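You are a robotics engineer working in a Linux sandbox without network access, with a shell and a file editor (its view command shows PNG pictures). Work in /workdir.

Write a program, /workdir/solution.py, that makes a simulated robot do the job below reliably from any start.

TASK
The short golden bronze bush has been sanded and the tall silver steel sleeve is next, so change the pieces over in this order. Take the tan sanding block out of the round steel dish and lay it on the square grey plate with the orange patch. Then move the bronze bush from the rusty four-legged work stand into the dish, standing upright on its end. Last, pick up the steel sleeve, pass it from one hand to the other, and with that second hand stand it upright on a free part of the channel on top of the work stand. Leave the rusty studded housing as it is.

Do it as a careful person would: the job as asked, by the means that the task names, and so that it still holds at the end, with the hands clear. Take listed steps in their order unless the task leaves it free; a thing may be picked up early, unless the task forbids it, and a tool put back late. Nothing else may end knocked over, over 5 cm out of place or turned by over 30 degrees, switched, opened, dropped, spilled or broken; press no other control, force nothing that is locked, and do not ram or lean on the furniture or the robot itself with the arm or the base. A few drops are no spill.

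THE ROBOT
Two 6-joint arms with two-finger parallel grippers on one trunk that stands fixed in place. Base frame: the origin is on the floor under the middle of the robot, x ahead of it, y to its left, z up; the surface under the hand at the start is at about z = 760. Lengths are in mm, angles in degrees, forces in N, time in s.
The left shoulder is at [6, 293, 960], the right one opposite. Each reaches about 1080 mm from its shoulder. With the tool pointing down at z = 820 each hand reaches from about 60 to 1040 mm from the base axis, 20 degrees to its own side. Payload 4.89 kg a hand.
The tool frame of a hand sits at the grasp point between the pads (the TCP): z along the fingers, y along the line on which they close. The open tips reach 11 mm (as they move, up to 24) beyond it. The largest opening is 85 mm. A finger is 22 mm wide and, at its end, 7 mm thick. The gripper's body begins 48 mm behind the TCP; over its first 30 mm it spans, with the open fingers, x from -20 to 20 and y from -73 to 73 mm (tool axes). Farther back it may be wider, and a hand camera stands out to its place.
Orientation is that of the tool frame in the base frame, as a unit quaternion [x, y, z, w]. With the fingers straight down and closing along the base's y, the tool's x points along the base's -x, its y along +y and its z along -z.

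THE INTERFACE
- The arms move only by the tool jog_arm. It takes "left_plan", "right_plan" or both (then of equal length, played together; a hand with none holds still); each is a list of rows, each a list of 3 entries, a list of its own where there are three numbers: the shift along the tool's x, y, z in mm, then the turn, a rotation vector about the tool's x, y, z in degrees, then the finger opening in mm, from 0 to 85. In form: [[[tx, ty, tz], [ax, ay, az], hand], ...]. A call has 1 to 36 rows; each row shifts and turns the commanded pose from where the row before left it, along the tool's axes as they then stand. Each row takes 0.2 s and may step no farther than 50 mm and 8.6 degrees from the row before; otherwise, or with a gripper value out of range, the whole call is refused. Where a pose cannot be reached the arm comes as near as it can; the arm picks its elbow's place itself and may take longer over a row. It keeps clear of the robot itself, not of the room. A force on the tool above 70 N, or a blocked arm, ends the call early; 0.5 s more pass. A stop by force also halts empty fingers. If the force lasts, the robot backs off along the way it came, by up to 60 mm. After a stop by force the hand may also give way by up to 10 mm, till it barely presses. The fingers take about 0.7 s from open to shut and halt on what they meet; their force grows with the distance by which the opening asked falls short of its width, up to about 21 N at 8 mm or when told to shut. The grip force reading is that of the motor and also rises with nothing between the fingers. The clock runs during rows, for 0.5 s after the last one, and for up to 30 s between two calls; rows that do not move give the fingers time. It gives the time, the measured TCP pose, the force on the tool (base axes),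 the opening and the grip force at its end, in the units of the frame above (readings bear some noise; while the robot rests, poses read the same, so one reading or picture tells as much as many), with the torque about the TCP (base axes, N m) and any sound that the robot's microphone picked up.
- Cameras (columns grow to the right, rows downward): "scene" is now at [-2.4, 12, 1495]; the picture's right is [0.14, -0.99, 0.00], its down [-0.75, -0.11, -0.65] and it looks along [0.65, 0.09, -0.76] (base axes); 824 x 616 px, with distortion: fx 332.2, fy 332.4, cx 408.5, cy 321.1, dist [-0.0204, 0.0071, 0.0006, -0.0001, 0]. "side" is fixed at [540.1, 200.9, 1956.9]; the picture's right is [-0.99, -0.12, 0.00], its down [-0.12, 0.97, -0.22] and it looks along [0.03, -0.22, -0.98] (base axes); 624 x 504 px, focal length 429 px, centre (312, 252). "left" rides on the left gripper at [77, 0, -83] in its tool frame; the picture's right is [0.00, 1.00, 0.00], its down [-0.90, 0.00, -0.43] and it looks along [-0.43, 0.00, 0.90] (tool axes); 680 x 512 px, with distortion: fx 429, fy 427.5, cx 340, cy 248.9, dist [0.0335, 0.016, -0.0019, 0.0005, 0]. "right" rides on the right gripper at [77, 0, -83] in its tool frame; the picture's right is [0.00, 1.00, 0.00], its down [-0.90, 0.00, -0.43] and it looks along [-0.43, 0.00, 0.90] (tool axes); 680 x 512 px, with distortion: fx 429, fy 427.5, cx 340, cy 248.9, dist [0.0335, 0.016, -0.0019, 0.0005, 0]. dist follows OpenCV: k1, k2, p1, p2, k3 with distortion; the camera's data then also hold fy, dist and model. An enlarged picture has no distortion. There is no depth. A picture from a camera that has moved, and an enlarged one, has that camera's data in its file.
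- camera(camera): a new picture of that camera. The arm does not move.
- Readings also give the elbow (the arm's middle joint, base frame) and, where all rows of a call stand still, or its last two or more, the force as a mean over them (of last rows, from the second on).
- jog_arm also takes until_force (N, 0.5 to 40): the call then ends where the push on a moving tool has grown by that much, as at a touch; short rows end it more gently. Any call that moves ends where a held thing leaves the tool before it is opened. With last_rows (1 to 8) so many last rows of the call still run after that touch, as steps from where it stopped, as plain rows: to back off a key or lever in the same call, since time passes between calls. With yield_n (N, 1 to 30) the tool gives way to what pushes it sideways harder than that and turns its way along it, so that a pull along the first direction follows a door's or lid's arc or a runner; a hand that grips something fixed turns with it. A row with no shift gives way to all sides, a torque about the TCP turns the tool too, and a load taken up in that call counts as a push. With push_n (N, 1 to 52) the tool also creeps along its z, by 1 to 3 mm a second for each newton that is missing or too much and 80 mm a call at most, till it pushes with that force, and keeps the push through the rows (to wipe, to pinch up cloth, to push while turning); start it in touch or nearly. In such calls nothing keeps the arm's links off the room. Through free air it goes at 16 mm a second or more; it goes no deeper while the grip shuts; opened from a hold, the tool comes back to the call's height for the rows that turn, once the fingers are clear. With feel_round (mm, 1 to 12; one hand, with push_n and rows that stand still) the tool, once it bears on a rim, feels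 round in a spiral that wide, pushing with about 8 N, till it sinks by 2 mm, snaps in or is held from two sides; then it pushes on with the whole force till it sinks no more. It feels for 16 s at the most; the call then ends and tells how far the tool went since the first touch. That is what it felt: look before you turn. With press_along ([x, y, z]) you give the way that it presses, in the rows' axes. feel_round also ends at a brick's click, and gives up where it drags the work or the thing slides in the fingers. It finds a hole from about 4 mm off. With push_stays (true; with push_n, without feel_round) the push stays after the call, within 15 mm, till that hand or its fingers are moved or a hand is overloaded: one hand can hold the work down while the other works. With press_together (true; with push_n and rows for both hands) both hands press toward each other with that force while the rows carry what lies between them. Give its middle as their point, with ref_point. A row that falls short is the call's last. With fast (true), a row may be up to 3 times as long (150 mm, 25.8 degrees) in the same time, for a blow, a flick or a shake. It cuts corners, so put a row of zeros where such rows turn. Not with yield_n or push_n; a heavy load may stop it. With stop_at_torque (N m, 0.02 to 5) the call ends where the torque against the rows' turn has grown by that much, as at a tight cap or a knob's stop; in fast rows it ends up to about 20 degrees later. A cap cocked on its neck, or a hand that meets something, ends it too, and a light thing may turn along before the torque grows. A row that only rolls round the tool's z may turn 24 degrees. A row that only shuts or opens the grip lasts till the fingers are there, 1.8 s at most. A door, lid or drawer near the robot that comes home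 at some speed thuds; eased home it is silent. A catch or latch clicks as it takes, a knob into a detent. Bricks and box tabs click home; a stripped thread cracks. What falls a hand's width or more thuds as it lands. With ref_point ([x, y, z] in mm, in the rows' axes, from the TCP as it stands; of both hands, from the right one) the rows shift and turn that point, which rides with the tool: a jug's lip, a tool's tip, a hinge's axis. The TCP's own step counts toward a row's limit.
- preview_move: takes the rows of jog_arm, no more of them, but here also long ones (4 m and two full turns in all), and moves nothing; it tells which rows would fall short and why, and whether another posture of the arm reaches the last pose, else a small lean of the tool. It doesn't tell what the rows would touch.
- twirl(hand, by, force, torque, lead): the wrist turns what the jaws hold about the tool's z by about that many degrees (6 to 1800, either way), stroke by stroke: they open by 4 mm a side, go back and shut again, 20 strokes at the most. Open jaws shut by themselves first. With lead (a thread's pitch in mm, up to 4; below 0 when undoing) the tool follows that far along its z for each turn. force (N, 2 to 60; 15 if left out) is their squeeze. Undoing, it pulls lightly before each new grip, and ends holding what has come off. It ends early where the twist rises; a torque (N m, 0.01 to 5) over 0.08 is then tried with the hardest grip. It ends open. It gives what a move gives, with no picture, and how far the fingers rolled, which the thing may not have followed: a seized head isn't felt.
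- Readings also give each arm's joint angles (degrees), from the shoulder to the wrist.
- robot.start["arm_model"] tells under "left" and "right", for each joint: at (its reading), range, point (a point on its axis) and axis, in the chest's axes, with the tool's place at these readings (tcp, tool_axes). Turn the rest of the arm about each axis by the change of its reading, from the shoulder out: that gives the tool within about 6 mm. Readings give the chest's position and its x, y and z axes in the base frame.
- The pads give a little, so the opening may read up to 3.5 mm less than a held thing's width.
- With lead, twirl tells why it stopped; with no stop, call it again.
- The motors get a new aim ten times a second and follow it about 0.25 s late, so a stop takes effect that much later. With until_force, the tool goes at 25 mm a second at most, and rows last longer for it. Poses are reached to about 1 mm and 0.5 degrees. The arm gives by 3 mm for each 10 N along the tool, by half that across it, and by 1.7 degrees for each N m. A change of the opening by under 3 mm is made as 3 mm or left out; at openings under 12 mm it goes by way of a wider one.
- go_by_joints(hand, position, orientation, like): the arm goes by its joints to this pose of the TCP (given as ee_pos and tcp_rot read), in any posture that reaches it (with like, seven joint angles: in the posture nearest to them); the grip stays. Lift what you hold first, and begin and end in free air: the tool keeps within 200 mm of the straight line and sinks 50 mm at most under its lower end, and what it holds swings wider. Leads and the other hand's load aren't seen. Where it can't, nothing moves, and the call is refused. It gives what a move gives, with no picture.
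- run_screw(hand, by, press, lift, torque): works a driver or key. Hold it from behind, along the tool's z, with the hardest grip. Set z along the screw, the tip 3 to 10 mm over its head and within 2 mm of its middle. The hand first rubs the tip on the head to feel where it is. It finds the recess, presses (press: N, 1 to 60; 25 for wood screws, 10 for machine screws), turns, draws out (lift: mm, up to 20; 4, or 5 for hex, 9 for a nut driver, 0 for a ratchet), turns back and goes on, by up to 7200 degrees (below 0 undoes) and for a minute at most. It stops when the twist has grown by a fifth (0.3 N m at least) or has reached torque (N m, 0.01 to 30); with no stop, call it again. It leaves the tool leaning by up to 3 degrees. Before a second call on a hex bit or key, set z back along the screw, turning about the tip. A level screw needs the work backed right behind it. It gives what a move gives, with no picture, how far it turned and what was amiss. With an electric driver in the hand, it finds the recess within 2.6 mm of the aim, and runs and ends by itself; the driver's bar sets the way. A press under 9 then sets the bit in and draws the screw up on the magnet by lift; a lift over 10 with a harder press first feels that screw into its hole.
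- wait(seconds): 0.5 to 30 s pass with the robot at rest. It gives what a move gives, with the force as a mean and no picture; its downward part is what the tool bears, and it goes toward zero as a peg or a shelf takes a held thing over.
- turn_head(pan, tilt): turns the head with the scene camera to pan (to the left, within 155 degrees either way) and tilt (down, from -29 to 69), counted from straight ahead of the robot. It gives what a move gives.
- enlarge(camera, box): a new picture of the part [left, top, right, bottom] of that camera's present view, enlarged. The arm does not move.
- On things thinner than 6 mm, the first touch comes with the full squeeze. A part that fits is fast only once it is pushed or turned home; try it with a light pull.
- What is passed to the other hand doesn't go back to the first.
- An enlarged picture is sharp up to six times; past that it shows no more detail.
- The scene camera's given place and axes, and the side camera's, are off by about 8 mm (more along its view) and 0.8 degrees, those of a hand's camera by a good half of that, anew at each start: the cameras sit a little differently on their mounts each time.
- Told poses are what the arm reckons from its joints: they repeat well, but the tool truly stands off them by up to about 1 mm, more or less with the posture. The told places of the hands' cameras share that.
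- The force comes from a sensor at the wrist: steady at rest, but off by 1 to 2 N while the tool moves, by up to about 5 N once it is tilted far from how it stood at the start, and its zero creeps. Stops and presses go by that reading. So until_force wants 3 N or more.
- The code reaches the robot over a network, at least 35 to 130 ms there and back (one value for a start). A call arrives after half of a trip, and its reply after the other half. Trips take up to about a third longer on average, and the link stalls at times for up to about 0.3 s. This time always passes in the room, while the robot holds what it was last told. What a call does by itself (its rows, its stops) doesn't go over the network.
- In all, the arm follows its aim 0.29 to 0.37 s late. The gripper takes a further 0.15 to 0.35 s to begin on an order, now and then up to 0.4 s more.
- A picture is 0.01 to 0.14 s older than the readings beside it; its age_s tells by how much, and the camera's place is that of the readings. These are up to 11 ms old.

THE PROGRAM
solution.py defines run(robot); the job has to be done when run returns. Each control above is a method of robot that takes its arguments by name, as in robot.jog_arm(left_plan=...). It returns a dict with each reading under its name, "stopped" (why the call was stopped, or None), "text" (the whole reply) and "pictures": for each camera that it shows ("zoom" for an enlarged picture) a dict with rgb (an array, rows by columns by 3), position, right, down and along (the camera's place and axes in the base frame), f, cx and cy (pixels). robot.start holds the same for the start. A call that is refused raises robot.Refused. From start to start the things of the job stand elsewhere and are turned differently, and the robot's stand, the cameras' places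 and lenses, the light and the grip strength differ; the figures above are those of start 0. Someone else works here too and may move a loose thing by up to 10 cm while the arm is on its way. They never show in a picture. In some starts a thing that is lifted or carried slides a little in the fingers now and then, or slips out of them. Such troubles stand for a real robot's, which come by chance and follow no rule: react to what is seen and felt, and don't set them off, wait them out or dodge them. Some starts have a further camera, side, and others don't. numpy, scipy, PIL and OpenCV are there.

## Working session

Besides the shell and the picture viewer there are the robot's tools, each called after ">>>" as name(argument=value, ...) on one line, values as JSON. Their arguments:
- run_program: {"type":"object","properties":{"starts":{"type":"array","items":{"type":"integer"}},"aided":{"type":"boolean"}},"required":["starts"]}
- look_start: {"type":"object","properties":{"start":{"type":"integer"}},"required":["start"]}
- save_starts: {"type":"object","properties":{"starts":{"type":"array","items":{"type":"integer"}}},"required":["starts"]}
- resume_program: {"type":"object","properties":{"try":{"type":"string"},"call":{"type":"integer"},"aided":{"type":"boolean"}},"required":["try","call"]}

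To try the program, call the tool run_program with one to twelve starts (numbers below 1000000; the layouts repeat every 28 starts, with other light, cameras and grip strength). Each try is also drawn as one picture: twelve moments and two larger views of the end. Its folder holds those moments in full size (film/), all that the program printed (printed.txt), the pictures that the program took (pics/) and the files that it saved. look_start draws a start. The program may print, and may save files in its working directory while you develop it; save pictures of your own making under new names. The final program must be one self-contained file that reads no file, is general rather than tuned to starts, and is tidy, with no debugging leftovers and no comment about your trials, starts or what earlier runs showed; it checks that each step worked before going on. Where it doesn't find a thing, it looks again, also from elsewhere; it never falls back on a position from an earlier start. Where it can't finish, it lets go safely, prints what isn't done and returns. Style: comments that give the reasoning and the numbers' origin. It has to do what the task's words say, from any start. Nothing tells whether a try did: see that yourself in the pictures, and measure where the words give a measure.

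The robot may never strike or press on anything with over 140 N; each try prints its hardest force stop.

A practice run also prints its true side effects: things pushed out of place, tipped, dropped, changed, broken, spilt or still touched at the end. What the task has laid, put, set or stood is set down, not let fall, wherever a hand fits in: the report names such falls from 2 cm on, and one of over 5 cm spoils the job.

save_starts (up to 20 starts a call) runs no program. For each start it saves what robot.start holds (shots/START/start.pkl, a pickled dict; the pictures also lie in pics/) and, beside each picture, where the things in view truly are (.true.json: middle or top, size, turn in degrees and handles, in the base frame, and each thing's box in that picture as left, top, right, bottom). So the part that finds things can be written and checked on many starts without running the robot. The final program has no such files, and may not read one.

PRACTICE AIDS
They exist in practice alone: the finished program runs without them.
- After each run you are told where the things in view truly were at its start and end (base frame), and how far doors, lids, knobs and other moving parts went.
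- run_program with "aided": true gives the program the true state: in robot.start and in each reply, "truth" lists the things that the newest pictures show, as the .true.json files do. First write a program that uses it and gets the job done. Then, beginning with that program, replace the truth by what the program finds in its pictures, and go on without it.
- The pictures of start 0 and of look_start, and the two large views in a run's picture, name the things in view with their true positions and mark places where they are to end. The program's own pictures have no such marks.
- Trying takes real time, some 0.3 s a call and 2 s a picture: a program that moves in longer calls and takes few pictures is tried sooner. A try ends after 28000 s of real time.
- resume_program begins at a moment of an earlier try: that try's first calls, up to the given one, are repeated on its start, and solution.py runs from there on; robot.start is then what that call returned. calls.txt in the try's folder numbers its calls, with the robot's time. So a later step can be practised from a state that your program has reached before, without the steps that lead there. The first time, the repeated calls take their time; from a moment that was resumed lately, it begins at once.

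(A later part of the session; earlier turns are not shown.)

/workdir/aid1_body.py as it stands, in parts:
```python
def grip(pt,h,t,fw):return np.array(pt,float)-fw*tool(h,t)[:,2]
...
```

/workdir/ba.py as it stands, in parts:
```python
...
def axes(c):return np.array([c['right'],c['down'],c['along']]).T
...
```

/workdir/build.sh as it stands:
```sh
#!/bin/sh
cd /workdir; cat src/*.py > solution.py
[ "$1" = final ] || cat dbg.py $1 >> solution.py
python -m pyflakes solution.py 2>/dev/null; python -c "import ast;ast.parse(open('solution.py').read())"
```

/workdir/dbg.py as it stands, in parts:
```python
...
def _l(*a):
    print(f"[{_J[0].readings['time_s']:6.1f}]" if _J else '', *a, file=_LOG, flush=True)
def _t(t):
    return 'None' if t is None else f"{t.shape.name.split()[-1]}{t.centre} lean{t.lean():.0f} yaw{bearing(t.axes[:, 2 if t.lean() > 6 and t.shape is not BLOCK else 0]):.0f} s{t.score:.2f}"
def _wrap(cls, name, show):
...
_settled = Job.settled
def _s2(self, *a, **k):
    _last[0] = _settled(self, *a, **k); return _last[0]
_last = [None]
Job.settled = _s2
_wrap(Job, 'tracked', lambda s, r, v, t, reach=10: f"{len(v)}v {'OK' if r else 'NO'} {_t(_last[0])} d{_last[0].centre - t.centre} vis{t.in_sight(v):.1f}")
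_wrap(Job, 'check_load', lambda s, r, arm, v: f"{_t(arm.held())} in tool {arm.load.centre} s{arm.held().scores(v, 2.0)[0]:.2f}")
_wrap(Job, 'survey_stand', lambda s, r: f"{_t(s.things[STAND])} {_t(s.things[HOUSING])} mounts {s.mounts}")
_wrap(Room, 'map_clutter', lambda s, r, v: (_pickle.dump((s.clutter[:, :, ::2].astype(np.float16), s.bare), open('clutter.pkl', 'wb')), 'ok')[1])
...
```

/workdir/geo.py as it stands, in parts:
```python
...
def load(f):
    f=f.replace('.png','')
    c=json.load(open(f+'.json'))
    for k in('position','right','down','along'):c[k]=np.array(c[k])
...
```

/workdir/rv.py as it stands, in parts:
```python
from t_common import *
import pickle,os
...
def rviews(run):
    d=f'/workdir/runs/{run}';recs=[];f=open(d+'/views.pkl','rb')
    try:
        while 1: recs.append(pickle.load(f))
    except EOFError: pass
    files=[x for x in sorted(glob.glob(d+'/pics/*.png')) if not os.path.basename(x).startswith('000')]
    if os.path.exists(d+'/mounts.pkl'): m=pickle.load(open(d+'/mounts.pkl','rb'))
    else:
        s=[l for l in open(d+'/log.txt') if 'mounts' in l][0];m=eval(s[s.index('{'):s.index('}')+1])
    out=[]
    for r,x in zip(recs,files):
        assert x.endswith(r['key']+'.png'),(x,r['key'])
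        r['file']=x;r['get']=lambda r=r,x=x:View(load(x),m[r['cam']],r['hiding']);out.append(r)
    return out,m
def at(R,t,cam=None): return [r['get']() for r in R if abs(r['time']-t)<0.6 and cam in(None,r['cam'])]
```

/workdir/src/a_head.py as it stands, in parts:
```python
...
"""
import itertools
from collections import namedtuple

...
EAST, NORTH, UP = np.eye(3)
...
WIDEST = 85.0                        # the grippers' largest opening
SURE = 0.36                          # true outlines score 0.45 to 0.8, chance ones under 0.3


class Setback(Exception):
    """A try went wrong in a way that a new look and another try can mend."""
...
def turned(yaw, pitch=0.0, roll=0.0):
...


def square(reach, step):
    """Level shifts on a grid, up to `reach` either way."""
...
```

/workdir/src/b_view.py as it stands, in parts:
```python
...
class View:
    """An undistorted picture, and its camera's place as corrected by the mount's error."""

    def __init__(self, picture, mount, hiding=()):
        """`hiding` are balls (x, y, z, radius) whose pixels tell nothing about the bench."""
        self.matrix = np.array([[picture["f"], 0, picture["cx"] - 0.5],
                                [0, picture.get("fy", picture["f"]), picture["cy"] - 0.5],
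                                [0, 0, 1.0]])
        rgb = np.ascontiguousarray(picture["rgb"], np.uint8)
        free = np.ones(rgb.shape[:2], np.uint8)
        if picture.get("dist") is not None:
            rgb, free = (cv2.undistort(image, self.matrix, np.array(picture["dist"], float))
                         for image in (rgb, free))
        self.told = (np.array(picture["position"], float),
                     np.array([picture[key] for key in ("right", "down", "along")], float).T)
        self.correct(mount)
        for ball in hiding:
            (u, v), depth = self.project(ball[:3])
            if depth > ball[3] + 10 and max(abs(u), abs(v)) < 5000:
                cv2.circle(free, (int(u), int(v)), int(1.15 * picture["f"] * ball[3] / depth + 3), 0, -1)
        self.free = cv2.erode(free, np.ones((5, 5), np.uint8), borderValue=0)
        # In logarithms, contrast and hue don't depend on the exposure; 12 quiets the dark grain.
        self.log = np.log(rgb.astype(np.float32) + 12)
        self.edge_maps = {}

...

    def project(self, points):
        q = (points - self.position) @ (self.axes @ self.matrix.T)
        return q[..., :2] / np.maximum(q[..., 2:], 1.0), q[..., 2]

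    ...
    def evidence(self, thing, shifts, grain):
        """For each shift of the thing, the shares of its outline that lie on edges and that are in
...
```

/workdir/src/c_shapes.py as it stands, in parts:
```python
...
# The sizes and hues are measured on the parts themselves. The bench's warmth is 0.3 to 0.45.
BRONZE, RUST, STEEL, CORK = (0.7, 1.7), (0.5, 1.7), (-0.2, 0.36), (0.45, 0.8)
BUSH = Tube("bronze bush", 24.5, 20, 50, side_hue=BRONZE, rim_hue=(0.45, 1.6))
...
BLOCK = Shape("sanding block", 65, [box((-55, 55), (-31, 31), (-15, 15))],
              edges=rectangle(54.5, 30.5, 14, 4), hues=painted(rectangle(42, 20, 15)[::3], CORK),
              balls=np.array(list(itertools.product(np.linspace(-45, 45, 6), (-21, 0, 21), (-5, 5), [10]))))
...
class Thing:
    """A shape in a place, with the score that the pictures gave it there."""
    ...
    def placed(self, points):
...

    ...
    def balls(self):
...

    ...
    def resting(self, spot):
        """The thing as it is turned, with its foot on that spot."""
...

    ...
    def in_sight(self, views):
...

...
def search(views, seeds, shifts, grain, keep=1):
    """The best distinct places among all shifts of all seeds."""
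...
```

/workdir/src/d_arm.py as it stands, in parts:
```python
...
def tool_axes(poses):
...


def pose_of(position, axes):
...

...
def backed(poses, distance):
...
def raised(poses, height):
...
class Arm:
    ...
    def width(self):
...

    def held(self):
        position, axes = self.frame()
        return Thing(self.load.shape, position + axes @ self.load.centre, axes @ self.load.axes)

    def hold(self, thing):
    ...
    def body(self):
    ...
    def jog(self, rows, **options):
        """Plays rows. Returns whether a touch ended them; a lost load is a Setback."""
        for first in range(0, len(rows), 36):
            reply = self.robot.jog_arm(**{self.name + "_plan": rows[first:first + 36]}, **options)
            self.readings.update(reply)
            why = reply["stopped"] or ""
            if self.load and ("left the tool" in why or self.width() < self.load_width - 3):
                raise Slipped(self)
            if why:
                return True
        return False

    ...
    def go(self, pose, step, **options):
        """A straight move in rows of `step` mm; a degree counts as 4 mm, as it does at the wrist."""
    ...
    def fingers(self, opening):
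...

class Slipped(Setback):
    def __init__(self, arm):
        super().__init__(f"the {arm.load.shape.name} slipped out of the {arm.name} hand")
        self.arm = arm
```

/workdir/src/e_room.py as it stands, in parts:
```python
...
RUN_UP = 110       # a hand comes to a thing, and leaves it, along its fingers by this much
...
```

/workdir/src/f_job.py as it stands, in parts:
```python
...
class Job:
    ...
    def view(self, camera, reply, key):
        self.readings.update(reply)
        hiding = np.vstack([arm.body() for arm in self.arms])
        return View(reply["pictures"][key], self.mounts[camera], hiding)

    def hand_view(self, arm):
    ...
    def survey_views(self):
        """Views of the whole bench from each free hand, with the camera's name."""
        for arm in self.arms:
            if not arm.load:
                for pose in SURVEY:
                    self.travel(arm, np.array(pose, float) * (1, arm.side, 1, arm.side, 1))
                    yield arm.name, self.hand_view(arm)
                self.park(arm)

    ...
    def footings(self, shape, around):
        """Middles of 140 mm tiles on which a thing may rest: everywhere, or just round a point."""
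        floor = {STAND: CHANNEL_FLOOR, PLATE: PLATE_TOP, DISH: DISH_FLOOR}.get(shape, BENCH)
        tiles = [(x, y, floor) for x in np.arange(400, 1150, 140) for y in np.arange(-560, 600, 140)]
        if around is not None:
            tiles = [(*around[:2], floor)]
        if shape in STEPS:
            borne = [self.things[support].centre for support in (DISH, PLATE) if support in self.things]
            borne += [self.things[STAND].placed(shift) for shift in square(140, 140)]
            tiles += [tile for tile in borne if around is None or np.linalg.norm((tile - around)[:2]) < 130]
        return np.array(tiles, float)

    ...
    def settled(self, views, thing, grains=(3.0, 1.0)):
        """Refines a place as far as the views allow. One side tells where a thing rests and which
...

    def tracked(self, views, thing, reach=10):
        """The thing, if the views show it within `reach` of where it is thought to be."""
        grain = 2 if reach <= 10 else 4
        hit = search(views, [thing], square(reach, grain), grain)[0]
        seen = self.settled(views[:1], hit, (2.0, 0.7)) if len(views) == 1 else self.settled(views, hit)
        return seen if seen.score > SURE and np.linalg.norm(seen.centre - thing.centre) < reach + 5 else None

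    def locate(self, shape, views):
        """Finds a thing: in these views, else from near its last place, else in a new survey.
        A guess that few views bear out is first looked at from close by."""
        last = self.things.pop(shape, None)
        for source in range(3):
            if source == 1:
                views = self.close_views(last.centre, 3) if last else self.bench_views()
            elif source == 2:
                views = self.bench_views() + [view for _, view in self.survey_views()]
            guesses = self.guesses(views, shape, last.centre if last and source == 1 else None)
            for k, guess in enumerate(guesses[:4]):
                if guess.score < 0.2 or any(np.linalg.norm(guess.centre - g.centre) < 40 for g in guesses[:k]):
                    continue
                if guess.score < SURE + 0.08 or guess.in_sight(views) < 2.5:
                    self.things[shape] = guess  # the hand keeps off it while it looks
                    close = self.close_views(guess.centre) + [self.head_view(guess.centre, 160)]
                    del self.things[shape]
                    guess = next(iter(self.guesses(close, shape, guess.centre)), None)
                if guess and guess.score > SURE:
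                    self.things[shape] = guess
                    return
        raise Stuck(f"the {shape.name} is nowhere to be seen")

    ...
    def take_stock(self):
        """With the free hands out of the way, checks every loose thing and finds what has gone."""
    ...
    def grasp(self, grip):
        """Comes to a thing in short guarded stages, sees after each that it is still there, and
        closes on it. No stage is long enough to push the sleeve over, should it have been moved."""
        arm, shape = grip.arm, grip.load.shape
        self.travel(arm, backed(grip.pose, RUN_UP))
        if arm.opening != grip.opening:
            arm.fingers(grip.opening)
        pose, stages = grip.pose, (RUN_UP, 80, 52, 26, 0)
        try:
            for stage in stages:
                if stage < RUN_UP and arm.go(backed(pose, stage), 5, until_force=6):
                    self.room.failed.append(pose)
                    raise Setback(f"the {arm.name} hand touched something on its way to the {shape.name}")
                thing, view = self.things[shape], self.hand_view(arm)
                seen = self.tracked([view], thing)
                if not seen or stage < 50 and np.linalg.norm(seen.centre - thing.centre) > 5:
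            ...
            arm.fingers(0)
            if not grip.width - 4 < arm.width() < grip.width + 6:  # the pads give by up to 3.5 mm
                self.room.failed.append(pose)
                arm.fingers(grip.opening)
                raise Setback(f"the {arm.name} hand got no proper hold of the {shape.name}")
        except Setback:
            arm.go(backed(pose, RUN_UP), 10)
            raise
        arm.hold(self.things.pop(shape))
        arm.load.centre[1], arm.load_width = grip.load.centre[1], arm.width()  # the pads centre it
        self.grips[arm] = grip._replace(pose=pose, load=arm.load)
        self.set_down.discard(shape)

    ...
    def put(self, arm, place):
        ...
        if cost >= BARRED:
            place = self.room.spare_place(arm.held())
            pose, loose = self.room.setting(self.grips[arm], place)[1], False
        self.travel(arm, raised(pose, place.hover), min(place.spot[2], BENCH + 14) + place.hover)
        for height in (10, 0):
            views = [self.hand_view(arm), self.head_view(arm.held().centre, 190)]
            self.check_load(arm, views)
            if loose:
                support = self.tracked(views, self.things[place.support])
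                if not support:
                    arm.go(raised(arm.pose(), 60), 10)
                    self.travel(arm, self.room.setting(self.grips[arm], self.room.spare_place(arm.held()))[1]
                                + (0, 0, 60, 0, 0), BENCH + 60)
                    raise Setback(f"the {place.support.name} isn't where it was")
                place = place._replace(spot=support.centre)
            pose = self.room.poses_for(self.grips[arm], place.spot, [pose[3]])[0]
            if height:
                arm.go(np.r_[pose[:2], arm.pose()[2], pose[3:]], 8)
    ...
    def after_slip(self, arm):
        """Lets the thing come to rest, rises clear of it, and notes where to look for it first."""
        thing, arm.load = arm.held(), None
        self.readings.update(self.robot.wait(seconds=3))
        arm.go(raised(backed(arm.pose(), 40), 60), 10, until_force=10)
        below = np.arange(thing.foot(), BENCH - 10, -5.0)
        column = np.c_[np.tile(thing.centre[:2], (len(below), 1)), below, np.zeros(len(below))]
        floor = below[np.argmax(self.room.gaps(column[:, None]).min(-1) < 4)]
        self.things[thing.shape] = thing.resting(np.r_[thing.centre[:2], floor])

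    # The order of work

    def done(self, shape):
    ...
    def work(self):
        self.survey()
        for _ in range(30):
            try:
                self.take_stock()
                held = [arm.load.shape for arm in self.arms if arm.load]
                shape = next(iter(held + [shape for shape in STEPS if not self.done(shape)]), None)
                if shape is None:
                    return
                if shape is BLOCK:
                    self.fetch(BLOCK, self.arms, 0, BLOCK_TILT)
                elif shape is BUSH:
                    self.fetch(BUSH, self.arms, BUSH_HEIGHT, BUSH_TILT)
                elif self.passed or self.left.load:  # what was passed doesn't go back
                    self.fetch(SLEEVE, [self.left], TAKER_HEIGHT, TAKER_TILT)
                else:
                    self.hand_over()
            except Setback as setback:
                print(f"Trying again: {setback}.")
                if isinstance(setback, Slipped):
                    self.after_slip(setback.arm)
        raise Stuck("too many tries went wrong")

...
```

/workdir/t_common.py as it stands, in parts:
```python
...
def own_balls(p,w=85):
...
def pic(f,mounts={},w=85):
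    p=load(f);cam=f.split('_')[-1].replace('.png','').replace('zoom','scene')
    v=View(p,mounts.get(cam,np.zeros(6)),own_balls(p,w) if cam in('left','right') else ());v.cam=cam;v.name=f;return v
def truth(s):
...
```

View /workdir/o.png

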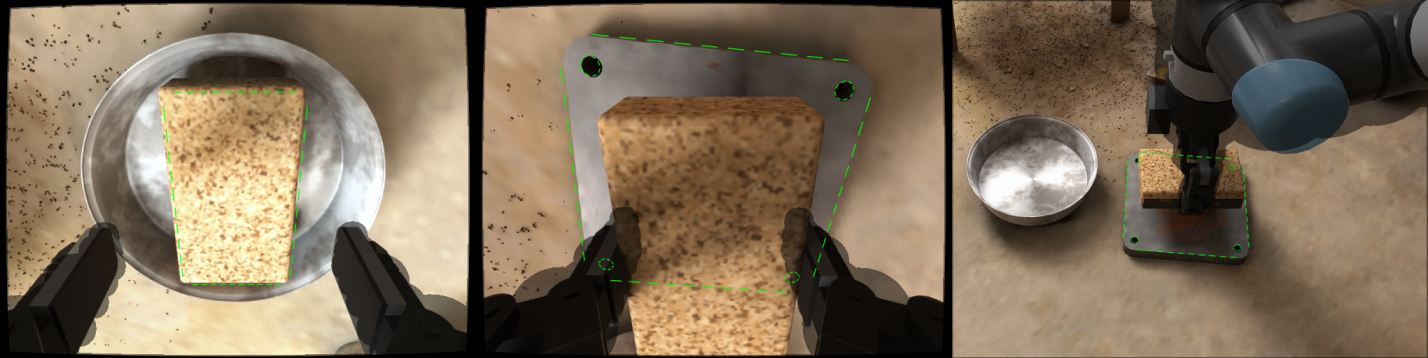

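```bash
cd /workdir && python - <<'E'
import re
def sub(f,a,b):
    s=open(f).read(); assert s.count(a)==1,(f,a,s.count(a)); open(f,'w').write(s.replace(a,b))
A,B,C,D,E_,F=['src/'+x for x in('a_head.py','b_view.py','c_shapes.py','d_arm.py','e_room.py','f_job.py')]
sub(A,'import itertools\n','import copy\nimport itertools\n')
sub(A,"SURE = 0.36                          # true outlines score 0.45 to 0.8, chance ones under 0.3\n",
"SURE = 0.36                          # true outlines score 0.4 to 0.8, chance ones under 0.3\nFAIR = 0.27                          # enough for a thing that is just where it was expected\n")
sub(B,'''    def __init__(self, picture, mount, hiding=()):
        """`hiding` are balls (x, y, z, radius) whose pixels tell nothing about the bench."""
''','''    def __init__(self, picture, mount):
''')
sub(B,'''        for ball in hiding:
            (u, v), depth = self.project(ball[:3])
            if depth > ball[3] + 10 and max(abs(u), abs(v)) < 5000:
                cv2.circle(free, (int(u), int(v)), int(1.15 * picture["f"] * ball[3] / depth + 3), 0, -1)
''','')
sub(B,'''    def project(self, points):''','''    def without(self, balls):
        """A copy in which the pixels of these balls (x, y, z, radius) count as unseen."""
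        view = copy.copy(self)
        view.free, view.edge_maps = self.free.copy(), {}
        for ball in balls:
            (u, v), depth = self.project(ball[:3])
            if depth > ball[3] + 10 and max(abs(u), abs(v)) < 5000:
                cv2.circle(view.free, (int(u), int(v)), int(1.15 * self.matrix[0, 0] * ball[3] / depth + 5), 0, -1)
        return view

    def project(self, points):''')
sub(F,'''        hiding = np.vstack([arm.body() for arm in self.arms])
        return View(reply["pictures"][key], self.mounts[camera], hiding)''',
'''        return View(reply["pictures"][key], self.mounts[camera]).without(np.vstack([arm.body() for arm in self.arms]))''')
# tracking
s=open(F).read();a=s.index('    def tracked(');b=s.index('    def locate(')
s=s[:a]+'''    def tracked(self, views, thing):
        """The thing, if the views show it about where it is thought to be. A thing that was moved
        along itself still fits there in part, so no place within 100 mm may fit clearly better."""
        near, far = (self.settled(views, search(views, [thing], square(reach, grain), grain)[0], (grain, 0.8))
                     for reach, grain in ((10, 2), (100, 4)))
        fitting = [hit for hit in (near, far) if np.linalg.norm(hit.centre - thing.centre) < 15
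                   and hit.score > max(FAIR, far.score - 0.1)]
        return fitting[0] if fitting else None

'''+s[b:]
open(F,'w').write(s)
sub(F,'''            borne = [self.things[support].centre for support in (DISH, PLATE) if support in self.things]
''','''            # The block is too long for the dish's floor and sits 4 mm up its wall.
            borne = [self.things[support].centre + 4 * UP * (shape is BLOCK and support is DISH)
                     for support in (DISH, PLATE) if support in self.things]
''')
s=open(F).read();a=s.index('        pose, stages = grip.pose');b=s.index('        arm.hold(self.things.pop(shape))')
s=s[:a]+'''        pose = grip.pose
        try:
            for stage in (RUN_UP, 80, 52, 26, 0):
                if stage < RUN_UP and arm.go(backed(pose, stage), 5, until_force=6):
                    self.room.failed.append(pose)
                    raise Setback(f"the {arm.name} hand touched something on its way to the {shape.name}")
                thing = self.things[shape]
                seen = self.tracked([self.hand_view(arm)], thing)
                # From closer than 50 mm a thing overfills the picture, which then only tells
                # whether it is midway between the fingers.
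                if not seen or stage < 50 and abs((seen.centre - thing.centre) @ tool_axes(pose)[:, 1]) > 5:
                    raise Setback(f"the {shape.name} isn't where it was")
                if any(other.emptied() for other in self.arms):
                    raise Setback(f"the {shape.name} slipped before it was handed over")
                if stage > 50:
                    self.things[shape], axes = seen, seen.axes @ grip.load.axes.T
                    pose = pose_of(seen.centre - axes @ grip.load.centre, axes)
            arm.fingers(0)
            if not grip.width - 4 < arm.width() < grip.width + 6:  # the pads give by up to 3.5 mm
                self.room.failed.append(pose)
                raise Setback(f"the {arm.name} hand got no proper hold of the {shape.name}")
        except Setback:
            arm.fingers(grip.opening)
            arm.go(backed(pose, RUN_UP), 10)
            raise
'''+s[b:]
open(F,'w').write(s)
sub(F,'''                support = self.tracked(views, self.things[place.support])
''','''                support = self.tracked([view.without(arm.held().balls()) for view in views], self.things[place.support])
''')
sub(F,'''        """Lets the thing come to rest, rises clear of it, and notes where to look for it first."""
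        thing, arm.load = arm.held(), None
        self.readings.update(self.robot.wait(seconds=3))
        arm.go(raised(backed(arm.pose(), 40), 60), 10, until_force=10)
''','''        """Notes where to look first for a thing that has slipped, and rises clear of it."""
        thing, arm.load = arm.held(), None
''')
sub(F,'''        self.things[thing.shape] = thing.resting(np.r_[thing.centre[:2], floor])
''','''        self.things[thing.shape] = thing.resting(np.r_[thing.centre[:2], floor])
        self.set_down.discard(thing.shape)
        arm.go(raised(backed(arm.pose(), 40), 60), 10, until_force=10)
''')
sub(F,'''            try:
                self.take_stock()
''','''            try:
                for arm in self.arms:
                    if arm.emptied():
                        self.after_slip(arm)
                self.take_stock()
''')
sub(F,'''                if isinstance(setback, Slipped):
                    self.after_slip(setback.arm)
''','''                self.readings.update(self.robot.wait(seconds=3))  # what has fallen comes to rest
''')
sub(D,'''            if self.load and ("left the tool" in why or self.width() < self.load_width - 3):
                raise Slipped(self)
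''','''            if "left the tool" in why or self.emptied():
                raise Setback("what was held has slipped out of the fingers")
''')
sub(D,'''    def held(self):''','''    def emptied(self):
        """Whether the fingers, which keep squeezing, have gone on past the load's width."""
        return bool(self.load) and self.width() < self.load_width - 3

    def held(self):''')
s=open(D).read();s=s[:s.index('\n\nclass Slipped')];open(D,'w').write(s.rstrip('\n')+'\n')
sub('dbg.py',"lambda s, r, v, t, reach=10: f\"{len(v)}v {'OK' if r else 'NO'} {_t(_last[0])} d{_last[0].centre - t.centre} vis{t.in_sight(v):.1f}\"",
"lambda s, r, v, t: f\"{len(v)}v {'OK' if r else 'NO'} {_t(_last[-2])} d{_last[-2].centre - t.centre} vis{t.in_sight(v):.1f} far{_last[-1].score:.2f}@{np.linalg.norm(_last[-1].centre - t.centre):.0f}\"")
sub('dbg.py',"_last[0] = _settled(self, *a, **k); return _last[0]","_last[:] = _last[-1], _settled(self, *a, **k); return _last[-1]")
sub('dbg.py',"_wrap(Job, 'survey_stand', lambda s, r: f","_wrap(Job, 'survey_stand', lambda s, r: _pickle.dump(s.mounts, open('mounts.pkl', 'wb')) or f")
sub('rv.py',"View(load(x),m[r['cam']],r['hiding'])","View(load(x),m[r['cam']]).without(r['hiding'])")
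sub('t_common.py',"View(p,mounts.get(cam,np.zeros(6)),own_balls(p,w) if cam in('left','right') else ())","View(p,mounts.get(cam,np.zeros(6))).without(own_balls(p,w) if cam in('left','right') else ())")
E
cat >> dbg.py <<'E'
_st = Setback.__init__
def _st2(self, *a):
    _l('SETBACK', *a); _st(self, *a)
Setback.__init__ = _st2
E
./build.sh
cat > t1.py <<'E'
from rv import *
class J(Job):
    def __init__(s): pass
j=J()
R,m=rviews('013_start1')
for r in [r for r in R if 72<r['time']<125 and r['key']=='right']:
    v=r['get']();a=Thing(BLOCK,[581,100,793],turned(90))
    t=time.time();s=j.tracked([v],a)
    if s: print(r['time'],s.centre,round(s.score,2),v.evidence(s,np.zeros((1,3)),2.0).T.round(2).tolist(),round(time.time()-t,2))
    else: print(r['time'],None)
R,m=rviews('013_start7')
V=at(R,96.5);b=Thing(BLOCK,[544.2,-124.4,817.9],turned(90))
s=j.tracked([v.without(b.balls()) for v in V],Thing(PLATE,[545,-124.2,774],turned(85)));print(s.centre,s.score)
E
python t1.py
```

```text
81.5 [581.6  97.7 793. ] 0.49 [[0.81, 1.0, 0.48, 1.0]] 0.1
83.6 [581.6  97.8 793. ] 0.53 [[0.8, 1.0, 0.58, 1.0]] 0.07
85.7 [581.7  98.1 793. ] 0.54 [[0.78, 1.0, 0.61, 1.0]] 0.07
101.5 [581.8  97.9 793. ] 0.48 [[0.81, 1.0, 0.48, 1.0]] 0.07
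103.8 [581.7  97.8 793. ] 0.54 [[0.81, 1.0, 0.58, 1.0]] 0.08
105.8 [581.6  98.3 793. ] 0.57 [[0.82, 1.0, 0.63, 1.0]] 0.07
107.9 [581.7  97.6 793. ] 0.61 [[0.8, 1.0, 0.73, 1.0]] 0.07
110.0 [581.6  97.7 793. ] 0.65 [[0.74, 1.0, 0.65, 0.73]] 0.05
117.8 None
120.6 None
[ 545.1 -124.1  774. ] 0.6843960460698126
```

```bash
cd /workdir && cat > t1.py <<'E'
from rv import *
for run,c in (('013_start1',(581,98,793)),('013_start0',(580,0,793)),('013_start2',(580,50,793)),('013_start7',(580,50,793)),('013_start10',(580,0,793))):
    R,m=rviews(run);a=Thing(BLOCK,c,turned(90))
    for r in R[:32]:
        v=r['get']()
        if a.in_sight([v])<.9 or r['time']>100: continue
        p=v.project(a.placed(BLOCK.hues[:,:3]))[0].astype(int)
        if (p<0).any() or (p>=v.free.shape[::-1]).any(): continue
        L=cv2.GaussianBlur(v.log,(0,0),1.5)[p[:,1],p[:,0]];w=L[:,0]-L[:,2]
        print(run[4:],r['key'],np.percentile(w,[10,50,90]).round(2).tolist(),int(np.median(np.exp(L[:,0])-12)),end=' | ')
    print()
E
python t1.py | cut -c1-700
```

```text
start1 scene [0.52, 0.55, 0.57] 214 | start1 zoom [0.54, 0.59, 0.63] 208 | start1 zoom [0.5, 0.54, 0.59] 215 | start1 left [0.49, 0.52, 0.55] 223 | start1 left [0.51, 0.54, 0.56] 233 | start1 left [0.51, 0.54, 0.56] 223 | start1 right [0.28, 0.34, 0.37] 242 | start1 zoom [0.54, 0.59, 0.62] 208 | start1 zoom [0.54, 0.59, 0.64] 208 | start1 right [0.26, 0.39, 0.45] 238 | start1 right [0.26, 0.41, 0.52] 238 | start1 right [0.29, 0.45, 0.59] 236 | start1 zoom [0.54, 0.59, 0.63] 208 | start1 zoom [0.54, 0.59, 0.64] 208 | 
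start0 scene [0.51, 0.55, 0.56] 231 | start0 zoom [0.56, 0.6, 0.66] 224 | start0 zoom [0.54, 0.57, 0.62] 230 | start0 left [0.48, 0.5, 0.53] 226 | start0 left [0.49, 0.52, 0.54] 212 | start0 left [0.48, 0.51, 0.53] 224 | start0 right [0.4, 0.43, 0.49] 248 | start0 right [0.4, 0.44, 0.48] 248 | start0 right [0.43, 0.46, 0.51] 247 | start0 zoom [0.55, 0.58, 0.64] 228 | start0 zoom [0.55, 0.58, 0.64] 228 | start0 right [0.34, 0.42, 0.51] 252 | start0 right [0.34, 0.45, 0.64] 251 | start0 right [0.44, 0.55, 0.68] 246 | 
start2 scene [0.48, 0.53, 0.56] 230 | start2 zoom [0.52, 0.58, 0.63] 223 | start2 zoom [0.48, 0.54, 0.6] 230 | start2 left [0.48, 0.52, 0.56] 231 | start2 left [0.47, 0.52, 0.56] 238 | start2 left [0.47, 0.53, 0.57] 231 | start2 right [0.39, 0.45, 0.48] 240 | start2 right [0.38, 0.44, 0.49] 236 | start2 zoom [0.52, 0.58, 0.63] 222 | start2 zoom [0.52, 0.58, 0.63] 220 | start2 right [0.37, 0.5, 0.59] 232 | start2 right [0.35, 0.58, 0.67] 237 | start2 right [0.39, 0.61, 0.73] 232 | start2 right [0.45, 0.62, 0.74] 228 | start2 right [0.41, 0.61, 0.74] 154 | 
start7 scene [0.52, 0.58, 0.6] 224 | start7 zoom [0.56, 0.6, 0.66] 213 | start7 zoom [0.55, 0.58, 0.64] 221 | start7 left [0.58, 0.62, 0.65] 185 | start7 left [0.6, 0.62, 0.65] 193 | start7 left [0.6, 0.62, 0.65] 180 | start7 right [0.48, 0.53, 0.56] 243 | start7 right [0.49, 0.53, 0.56] 241 | start7 zoom [0.56, 0.6, 0.66] 212 | start7 zoom [0.57, 0.6, 0.66] 211 | start7 right [0.43, 0.56, 0.6] 250 | start7 right [0.43, 0.62, 0.64] 239 | start7 right [0.45, 0.63, 0.68] 218 | start7 right [0.52, 0.66, 0.69] 207 | start7 zoom [0.02, 0.08, 0.14] 175 | 
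start10 scene [0.53, 0.57, 0.59] 207 | start10 zoom [0.56, 0.59, 0.62] 193 | start10 zoom [0.56, 0.58, 0.62] 204 | start10 left [0.61, 0.62, 0.65] 213 | start10 left [0.6, 0.62, 0.64] 195 | start10 left [0.6, 0.63, 0.64] 218 | start10 right [0.46, 0.49, 0.52] 222 | start10 right [0.47, 0.5, 0.52] 240 | start10 right [0.47, 0.51, 0.52] 226 | start10 zoom [0.56, 0.59, 0.63] 193 | start10 zoom [0.57, 0.59, 0.63] 194 | start10 right [0.46, 0.52, 0.56] 213 | start10 right [0.46, 0.54, 0.57] 207 | start10 right [0.46, 0.54, 0.6] 216 | start10 right [0.46, 0.56, 0.64] 203 | 
```

```bash
cd /workdir && sed -i 's/(-0.2, 0.36), (0.45, 0.8)/(-0.2, 0.36), (0.35, 0.8)/' src/c_shapes.py && ./build.sh
cat > ev.sh <<'E'
#!/bin/sh
# ev.sh RUN : events only
for d in /workdir/runs/$1*; do echo "== $(basename $d)"; grep -E "${2:-NO |SETBACK|GRASP|Stuck}" $d/log.txt | sed 's/  */ /g; s/\[ /[/g' | cut -c1-${3:-130}; done
E
chmod +x ev.sh
```

```text
(no output)
```

>>> run_program(starts=[3,4,8,9,11,23,25,27])

```text
start 3: the program ran to its end; ended at 1469 s after 559 calls; force stops 0; side effects: none; picture: runs/014_start3/film.png
truly, at the start (base frame, mm): sanding block middle [630.0, 0.0, 793.0], turned -90.0 degrees; motor base plate middle [507.0, -355.0, 767.0], turned -169.0 degrees; bronze bush middle [983.0, 107.0, 990.0], turned -90.0 degrees; nut dish top [630.0, 0.0, 774.0], turned -90.0 degrees; shaft sleeve middle [445.0, 135.0, 845.0], turned -20.0 degrees
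truly, at the end (base frame, mm): sanding block middle [506.0, -355.0, 789.0], turned -90.0 degrees; motor base plate middle [507.0, -355.0, 767.0], turned -169.0 degrees; bronze bush middle [983.0, 107.0, 990.0], turned -90.0 degrees; nut dish top [630.0, 0.0, 774.0], turned -90.0 degrees; shaft sleeve middle [445.0, 135.0, 845.0], turned -20.0 degrees
truly, parts that move: lattice gate turns from 32 (shut) to -35 (open) degrees: 0 at the start, 0 to 0 on the way, 0 at the end; slatted gate leaf turns from 0 (shut) to 170 (open) degrees: 0 at the start, 0 to 0 on the way, 0 at the end
Trying again: the bronze bush isn't where it was.
Trying again: the bronze bush isn't where it was.
Trying again: the bronze bush isn't where it was.
Trying again: the bronze bush isn't where it was.
Trying again: the bronze bush isn't where it was.
Trying again: the bronze bush isn't where it was.
Trying again: the bronze bush isn't where it was.
Trying again: the bronze bush isn't where it was.
Trying again: the bronze bush isn't where it was.
Trying again: the bronze bush isn't where it was.
Trying again: the bronze bush isn't where it was.
Trying again: the bronze bush isn't where it was.
Trying again: the bronze bush isn't where it was.
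Trying again: the bronze bush isn't where it was.
Trying again: the bronze bush isn't where it was.
Trying again: the bronze bush isn't where it was.
Trying again: the bronze bush isn't where it was.
Trying again: the bronze bush isn't where it was.
Trying again: the bronze bush isn't where it was.
Trying again: the bronze bush isn't where it was.
Trying again: the bronze bush isn't where it was.
Trying again: the bronze bush isn't where it was.
Trying again: the bronze bush isn't where it was.
Trying again: the bronze bush isn't where it was.
Trying again: the bronze bush isn't where it was.
Trying again: the bronze bush isn't where it was.
Trying again: the bronze bush isn't where it was.
Trying again: the bronze bush isn't where it was.
Trying again: the bronze bush isn't where it was.
Can't finish: too many tries went wrong.
Not done: stand the bronze bush in the dish.
Not done: pass the steel sleeve from hand to hand and stand it on the channel.

start 4: the program ran to its end; ended at 227 s after 130 calls; force stops 0; side effects: none; picture: runs/014_start4/film.png
truly, at the start (base frame, mm): sanding block middle [580.0, 50.0, 793.0], turned -90.0 degrees; motor base plate middle [476.0, -184.0, 767.0], turned -91.0 degrees; bronze bush middle [933.0, 157.0, 990.0], turned -90.0 degrees; nut dish top [580.0, 50.0, 774.0], turned -90.0 degrees; shaft sleeve middle [407.0, 135.0, 845.0], turned -87.0 degrees; work stand channel top [951.0, 90.0, 965.0], turned -75.0 degrees; lattice gate middle [576.0, -636.0, 1183.0], turned to 0.0 degrees (shut 32.0, open -35.0)
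truly, at the end (base frame, mm): sanding block middle [476.0, -185.0, 789.0], turned -90.0 degrees; motor base plate middle [476.0, -184.0, 767.0], turned -91.0 degrees; bronze bush middle [581.0, 48.0, 799.0], turned -30.0 degrees; nut dish top [581.0, 49.0, 774.0], turned -90.0 degrees; shaft sleeve middle [933.0, 160.0, 1050.0], turned -38.0 degrees; work stand channel top [951.0, 90.0, 965.0], turned -75.0 degrees; lattice gate middle [576.0, -636.0, 1183.0], turned to 0.0 degrees (shut 32.0, open -35.0); slatted gate leaf middle [464.0, -691.0, 1186.0], turned to 0.0 degrees (shut 0.0, open 170.0)
truly, parts that move: lattice gate turns from 32 (shut) to -35 (open) degrees: 0 at the start, 0 to 0 on the way, 0 at the end; slatted gate leaf turns from 0 (shut) to 170 (open) degrees: 0 at the start, 0 to 0 on the way, 0 at the end
Done: the block is on the plate, the bush in the dish and the sleeve on the channel.

start 8: the program ran to its end; ended at 904 s after 410 calls; force stops 0; side effects: none; picture: runs/014_start8/film.png
truly, at the start (base frame, mm): sanding block middle [580.0, 50.0, 793.0], turned -90.0 degrees; motor base plate middle [432.0, -148.0, 767.0], turned 165.0 degrees; bronze bush middle [933.0, 157.0, 990.0], turned -90.0 degrees; nut dish top [580.0, 50.0, 774.0], turned -90.0 degrees; shaft sleeve middle [468.0, 45.0, 845.0], turned -83.0 degrees; lattice gate middle [576.0, -636.0, 1183.0], turned to 0.0 degrees (shut 32.0, open -35.0)
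truly, at the end (base frame, mm): sanding block middle [432.0, -149.0, 789.0], turned -70.0 degrees; motor base plate middle [432.0, -148.0, 767.0], turned 165.0 degrees; bronze bush middle [581.0, 49.0, 799.0], turned 160.0 degrees; nut dish top [580.0, 50.0, 774.0], turned -90.0 degrees; shaft sleeve middle [468.0, 45.0, 845.0], turned -83.0 degrees; work stand channel top [951.0, 90.0, 965.0], turned -75.0 degrees; lattice gate middle [576.0, -636.0, 1183.0], turned to 0.0 degrees (shut 32.0, open -35.0); slatted gate leaf middle [464.0, -691.0, 1186.0], turned to 0.0 degrees (shut 0.0, open 170.0)
truly, parts that move: lattice gate turns from 32 (shut) to -35 (open) degrees: 0 at the start, 0 to 0 on the way, 0 at the end; slatted gate leaf turns from 0 (shut) to 170 (open) degrees: 0 at the start, 0 to 0 on the way, 0 at the end
Trying again: the bronze bush isn't where it was.
Trying again: the bronze bush isn't where it was.
Trying again: the bronze bush isn't where it was.
Trying again: the bronze bush isn't where it was.
Trying again: the bronze bush isn't where it was.
Trying again: the bronze bush isn't where it was.
Trying again: the bronze bush isn't where it was.
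Trying again: the bronze bush isn't where it was.
Trying again: the bronze bush isn't where it was.
Trying again: the bronze bush isn't where it was.
Trying again: the bronze bush isn't where it was.
Trying again: the bronze bush isn't where it was.
Trying again: the bronze bush isn't where it was.
Trying again: the bronze bush isn't where it was.
Trying again: the bronze bush isn't where it was.
Trying again: the bronze bush isn't where it was.
Trying again: the bronze bush isn't where it was.
Trying again: the bronze bush isn't where it was.
Trying again: the bronze bush isn't where it was.
Trying again: the bronze bush isn't where it was.
Trying again: the bronze bush isn't where it was.
Trying again: the bronze bush isn't where it was.
Trying again: the bronze bush isn't where it was.
Trying again: the bronze bush isn't where it was.
Trying again: the bronze bush isn't where it was.
Trying again: the bronze bush isn't where it was.
Trying again: the bronze bush isn't where it was.
Trying again: the bronze bush isn't where it was.
Can't finish: too many tries went wrong.
Not done: stand the bronze bush in the dish.
Not done: pass the steel sleeve from hand to hand and stand it on the channel.

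start 9: the program ran to its end; ended at 261 s after 146 calls; force stops 0; side effects: none; picture: runs/014_start9/film.png
truly, at the start (base frame, mm): sanding block middle [580.0, 50.0, 793.0], turned -90.0 degrees; motor base plate middle [415.0, -198.0, 767.0], turned -164.0 degrees; bronze bush middle [933.0, 157.0, 990.0], turned -90.0 degrees; nut dish top [580.0, 50.0, 774.0], turned -90.0 degrees; shaft sleeve middle [745.0, 210.0, 845.0], turned -139.0 degrees
truly, at the end (base frame, mm): sanding block middle [412.0, -204.0, 789.0], turned -120.0 degrees; motor base plate middle [415.0, -198.0, 767.0], turned -164.0 degrees; bronze bush middle [580.0, 50.0, 799.0], turned -39.0 degrees; nut dish top [580.0, 50.0, 774.0], turned -90.0 degrees; shaft sleeve middle [932.0, 161.0, 1051.0], turned -39.0 degrees; lattice gate middle [577.0, -636.0, 1183.0], turned to 0.0 degrees (shut 32.0, open -35.0); slatted gate leaf middle [464.0, -691.0, 1186.0], turned to 0.0 degrees (shut 0.0, open 170.0)
truly, parts that move: lattice gate turns from 32 (shut) to -35 (open) degrees: 0 at the start, 0 to 0 on the way, 0 at the end; slatted gate leaf turns from 0 (shut) to 170 (open) degrees: 0 at the start, 0 to 0 on the way, 0 at the end
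Trying again: the steel sleeve isn't where it was.
Done: the block is on the plate, the bush in the dish and the sleeve on the channel.

start 11: the program ran to its end; ended at 263 s after 145 calls; force stops 0; side effects: none; picture: runs/014_start11/film.png
truly, at the start (base frame, mm): sanding block middle [530.0, 100.0, 793.0], turned -90.0 degrees; motor base plate middle [434.0, -333.0, 767.0], turned 86.0 degrees; bronze bush middle [883.0, 207.0, 990.0], turned -90.0 degrees; nut dish top [530.0, 100.0, 774.0], turned -90.0 degrees; shaft sleeve middle [484.0, 263.0, 845.0], turned 75.0 degrees; lattice gate middle [526.0, -586.0, 1183.0], turned to 0.0 degrees (shut 32.0, open -35.0)
truly, at the end (base frame, mm): sanding block middle [433.0, -340.0, 789.0], turned -90.0 degrees; motor base plate middle [434.0, -333.0, 767.0], turned 86.0 degrees; bronze bush middle [529.0, 98.0, 799.0], turned -90.0 degrees; nut dish top [529.0, 100.0, 774.0], turned -90.0 degrees; shaft sleeve middle [880.0, 208.0, 1050.0], turned 156.0 degrees; lattice gate middle [526.0, -586.0, 1183.0], turned to 0.0 degrees (shut 32.0, open -35.0); slatted gate leaf middle [414.0, -641.0, 1186.0], turned to 0.0 degrees (shut 0.0, open 170.0)
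truly, parts that move: lattice gate turns from 32 (shut) to -35 (open) degrees: 0 at the start, 0 to 0 on the way, 0 at the end; slatted gate leaf turns from 0 (shut) to 170 (open) degrees: 0 at the start, 0 to 0 on the way, 0 at the end
Trying again: the steel sleeve isn't where it was.
Done: the block is on the plate, the bush in the dish and the sleeve on the channel.

start 23: the program ran to its end; ended at 228 s after 130 calls; force stops 0; side effects: none; picture: runs/014_start23/film.png
truly, at the start (base frame, mm): sanding block middle [580.0, 0.0, 793.0], turned -90.0 degrees; motor base plate middle [424.0, -187.0, 767.0], turned 11.0 degrees; bronze bush middle [933.0, 107.0, 990.0], turned -90.0 degrees; nut dish top [580.0, 0.0, 774.0], turned -90.0 degrees; shaft sleeve middle [725.0, 11.0, 845.0], turned 10.0 degrees; work stand channel top [951.0, 40.0, 965.0], turned -75.0 degrees
truly, at the end (base frame, mm): sanding block middle [424.0, -193.0, 789.0], turned -90.0 degrees; motor base plate middle [424.0, -187.0, 767.0], turned 11.0 degrees; bronze bush middle [581.0, -1.0, 799.0], turned -90.0 degrees; nut dish top [580.0, 0.0, 774.0], turned -90.0 degrees; shaft sleeve middle [928.0, 109.0, 1050.0], turned 45.0 degrees; work stand channel top [951.0, 40.0, 965.0], turned -75.0 degrees; lattice gate middle [576.0, -686.0, 1183.0], turned to 0.0 degrees (shut 32.0, open -35.0); slatted gate leaf middle [464.0, -741.0, 1186.0], turned to 0.0 degrees (shut 0.0, open 170.0)
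truly, parts that move: lattice gate turns from 32 (shut) to -35 (open) degrees: 0 at the start, 0 to 0 on the way, 0 at the end; slatted gate leaf turns from 0 (shut) to 170 (open) degrees: 0 at the start, 0 to 0 on the way, 0 at the end
Done: the block is on the plate, the bush in the dish and the sleeve on the channel.

start 25: the program ran to its end; ended at 317 s after 178 calls; force stops 0; side effects: none; picture: runs/014_start25/film.png
truly, at the start (base frame, mm): sanding block middle [530.0, 0.0, 793.0], turned -90.0 degrees; motor base plate middle [412.0, -441.0, 767.0], turned -108.0 degrees; bronze bush middle [883.0, 107.0, 990.0], turned -90.0 degrees; nut dish top [530.0, 0.0, 774.0], turned -90.0 degrees; shaft sleeve middle [668.0, -1.0, 845.0], turned 168.0 degrees; lattice gate middle [526.0, -686.0, 1183.0], turned to 0.0 degrees (shut 32.0, open -35.0)
truly, at the end (base frame, mm): sanding block middle [411.0, -443.0, 789.0], turned -90.0 degrees; motor base plate middle [412.0, -441.0, 767.0], turned -108.0 degrees; bronze bush middle [530.0, 0.0, 799.0], turned -90.0 degrees; nut dish top [531.0, 0.0, 774.0], turned -90.0 degrees; shaft sleeve middle [882.0, 108.0, 1050.0], turned -172.0 degrees; lattice gate middle [526.0, -686.0, 1183.0], turned to 0.0 degrees (shut 32.0, open -35.0); slatted gate leaf middle [414.0, -741.0, 1186.0], turned to 0.0 degrees (shut 0.0, open 170.0)
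truly, parts that move: lattice gate turns from 32 (shut) to -35 (open) degrees: 0 at the start, 0 to 0 on the way, 0 at the end; slatted gate leaf turns from 0 (shut) to 170 (open) degrees: 0 at the start, 0 to 0 on the way, 0 at the end
Trying again: the steel sleeve isn't where it was.
Trying again: the steel sleeve isn't where it was.
Trying again: the steel sleeve isn't where it was.
Done: the block is on the plate, the bush in the dish and the sleeve on the channel.

start 27: the program ran to its end; ended at 232 s after 132 calls; force stops 0; side effects: none; picture: runs/014_start27/film.png
truly, at the start (base frame, mm): sanding block middle [630.0, 0.0, 793.0], turned -90.0 degrees; motor base plate middle [477.0, -397.0, 767.0], turned -38.0 degrees; bronze bush middle [983.0, 107.0, 990.0], turned -90.0 degrees; nut dish top [630.0, 0.0, 774.0], turned -90.0 degrees; shaft sleeve middle [496.0, 286.0, 845.0], turned -56.0 degrees
truly, at the end (base frame, mm): sanding block middle [477.0, -392.0, 789.0], turned -90.0 degrees; motor base plate middle [477.0, -397.0, 767.0], turned -38.0 degrees; bronze bush middle [627.0, -2.0, 799.0], turned -40.0 degrees; nut dish top [631.0, 0.0, 774.0], turned -90.0 degrees; shaft sleeve middle [984.0, 109.0, 1050.0], turned -4.0 degrees; work stand channel top [1001.0, 40.0, 965.0], turned -75.0 degrees; lattice gate middle [626.0, -686.0, 1183.0], turned to 0.0 degrees (shut 32.0, open -35.0)
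truly, parts that move: lattice gate turns from 32 (shut) to -35 (open) degrees: 0 at the start, 0 to 0 on the way, 0 at the end; slatted gate leaf turns from 0 (shut) to 170 (open) degrees: 0 at the start, 0 to 0 on the way, 0 at the end
Done: the block is on the plate, the bush in the dish and the sleeve on the channel.
```

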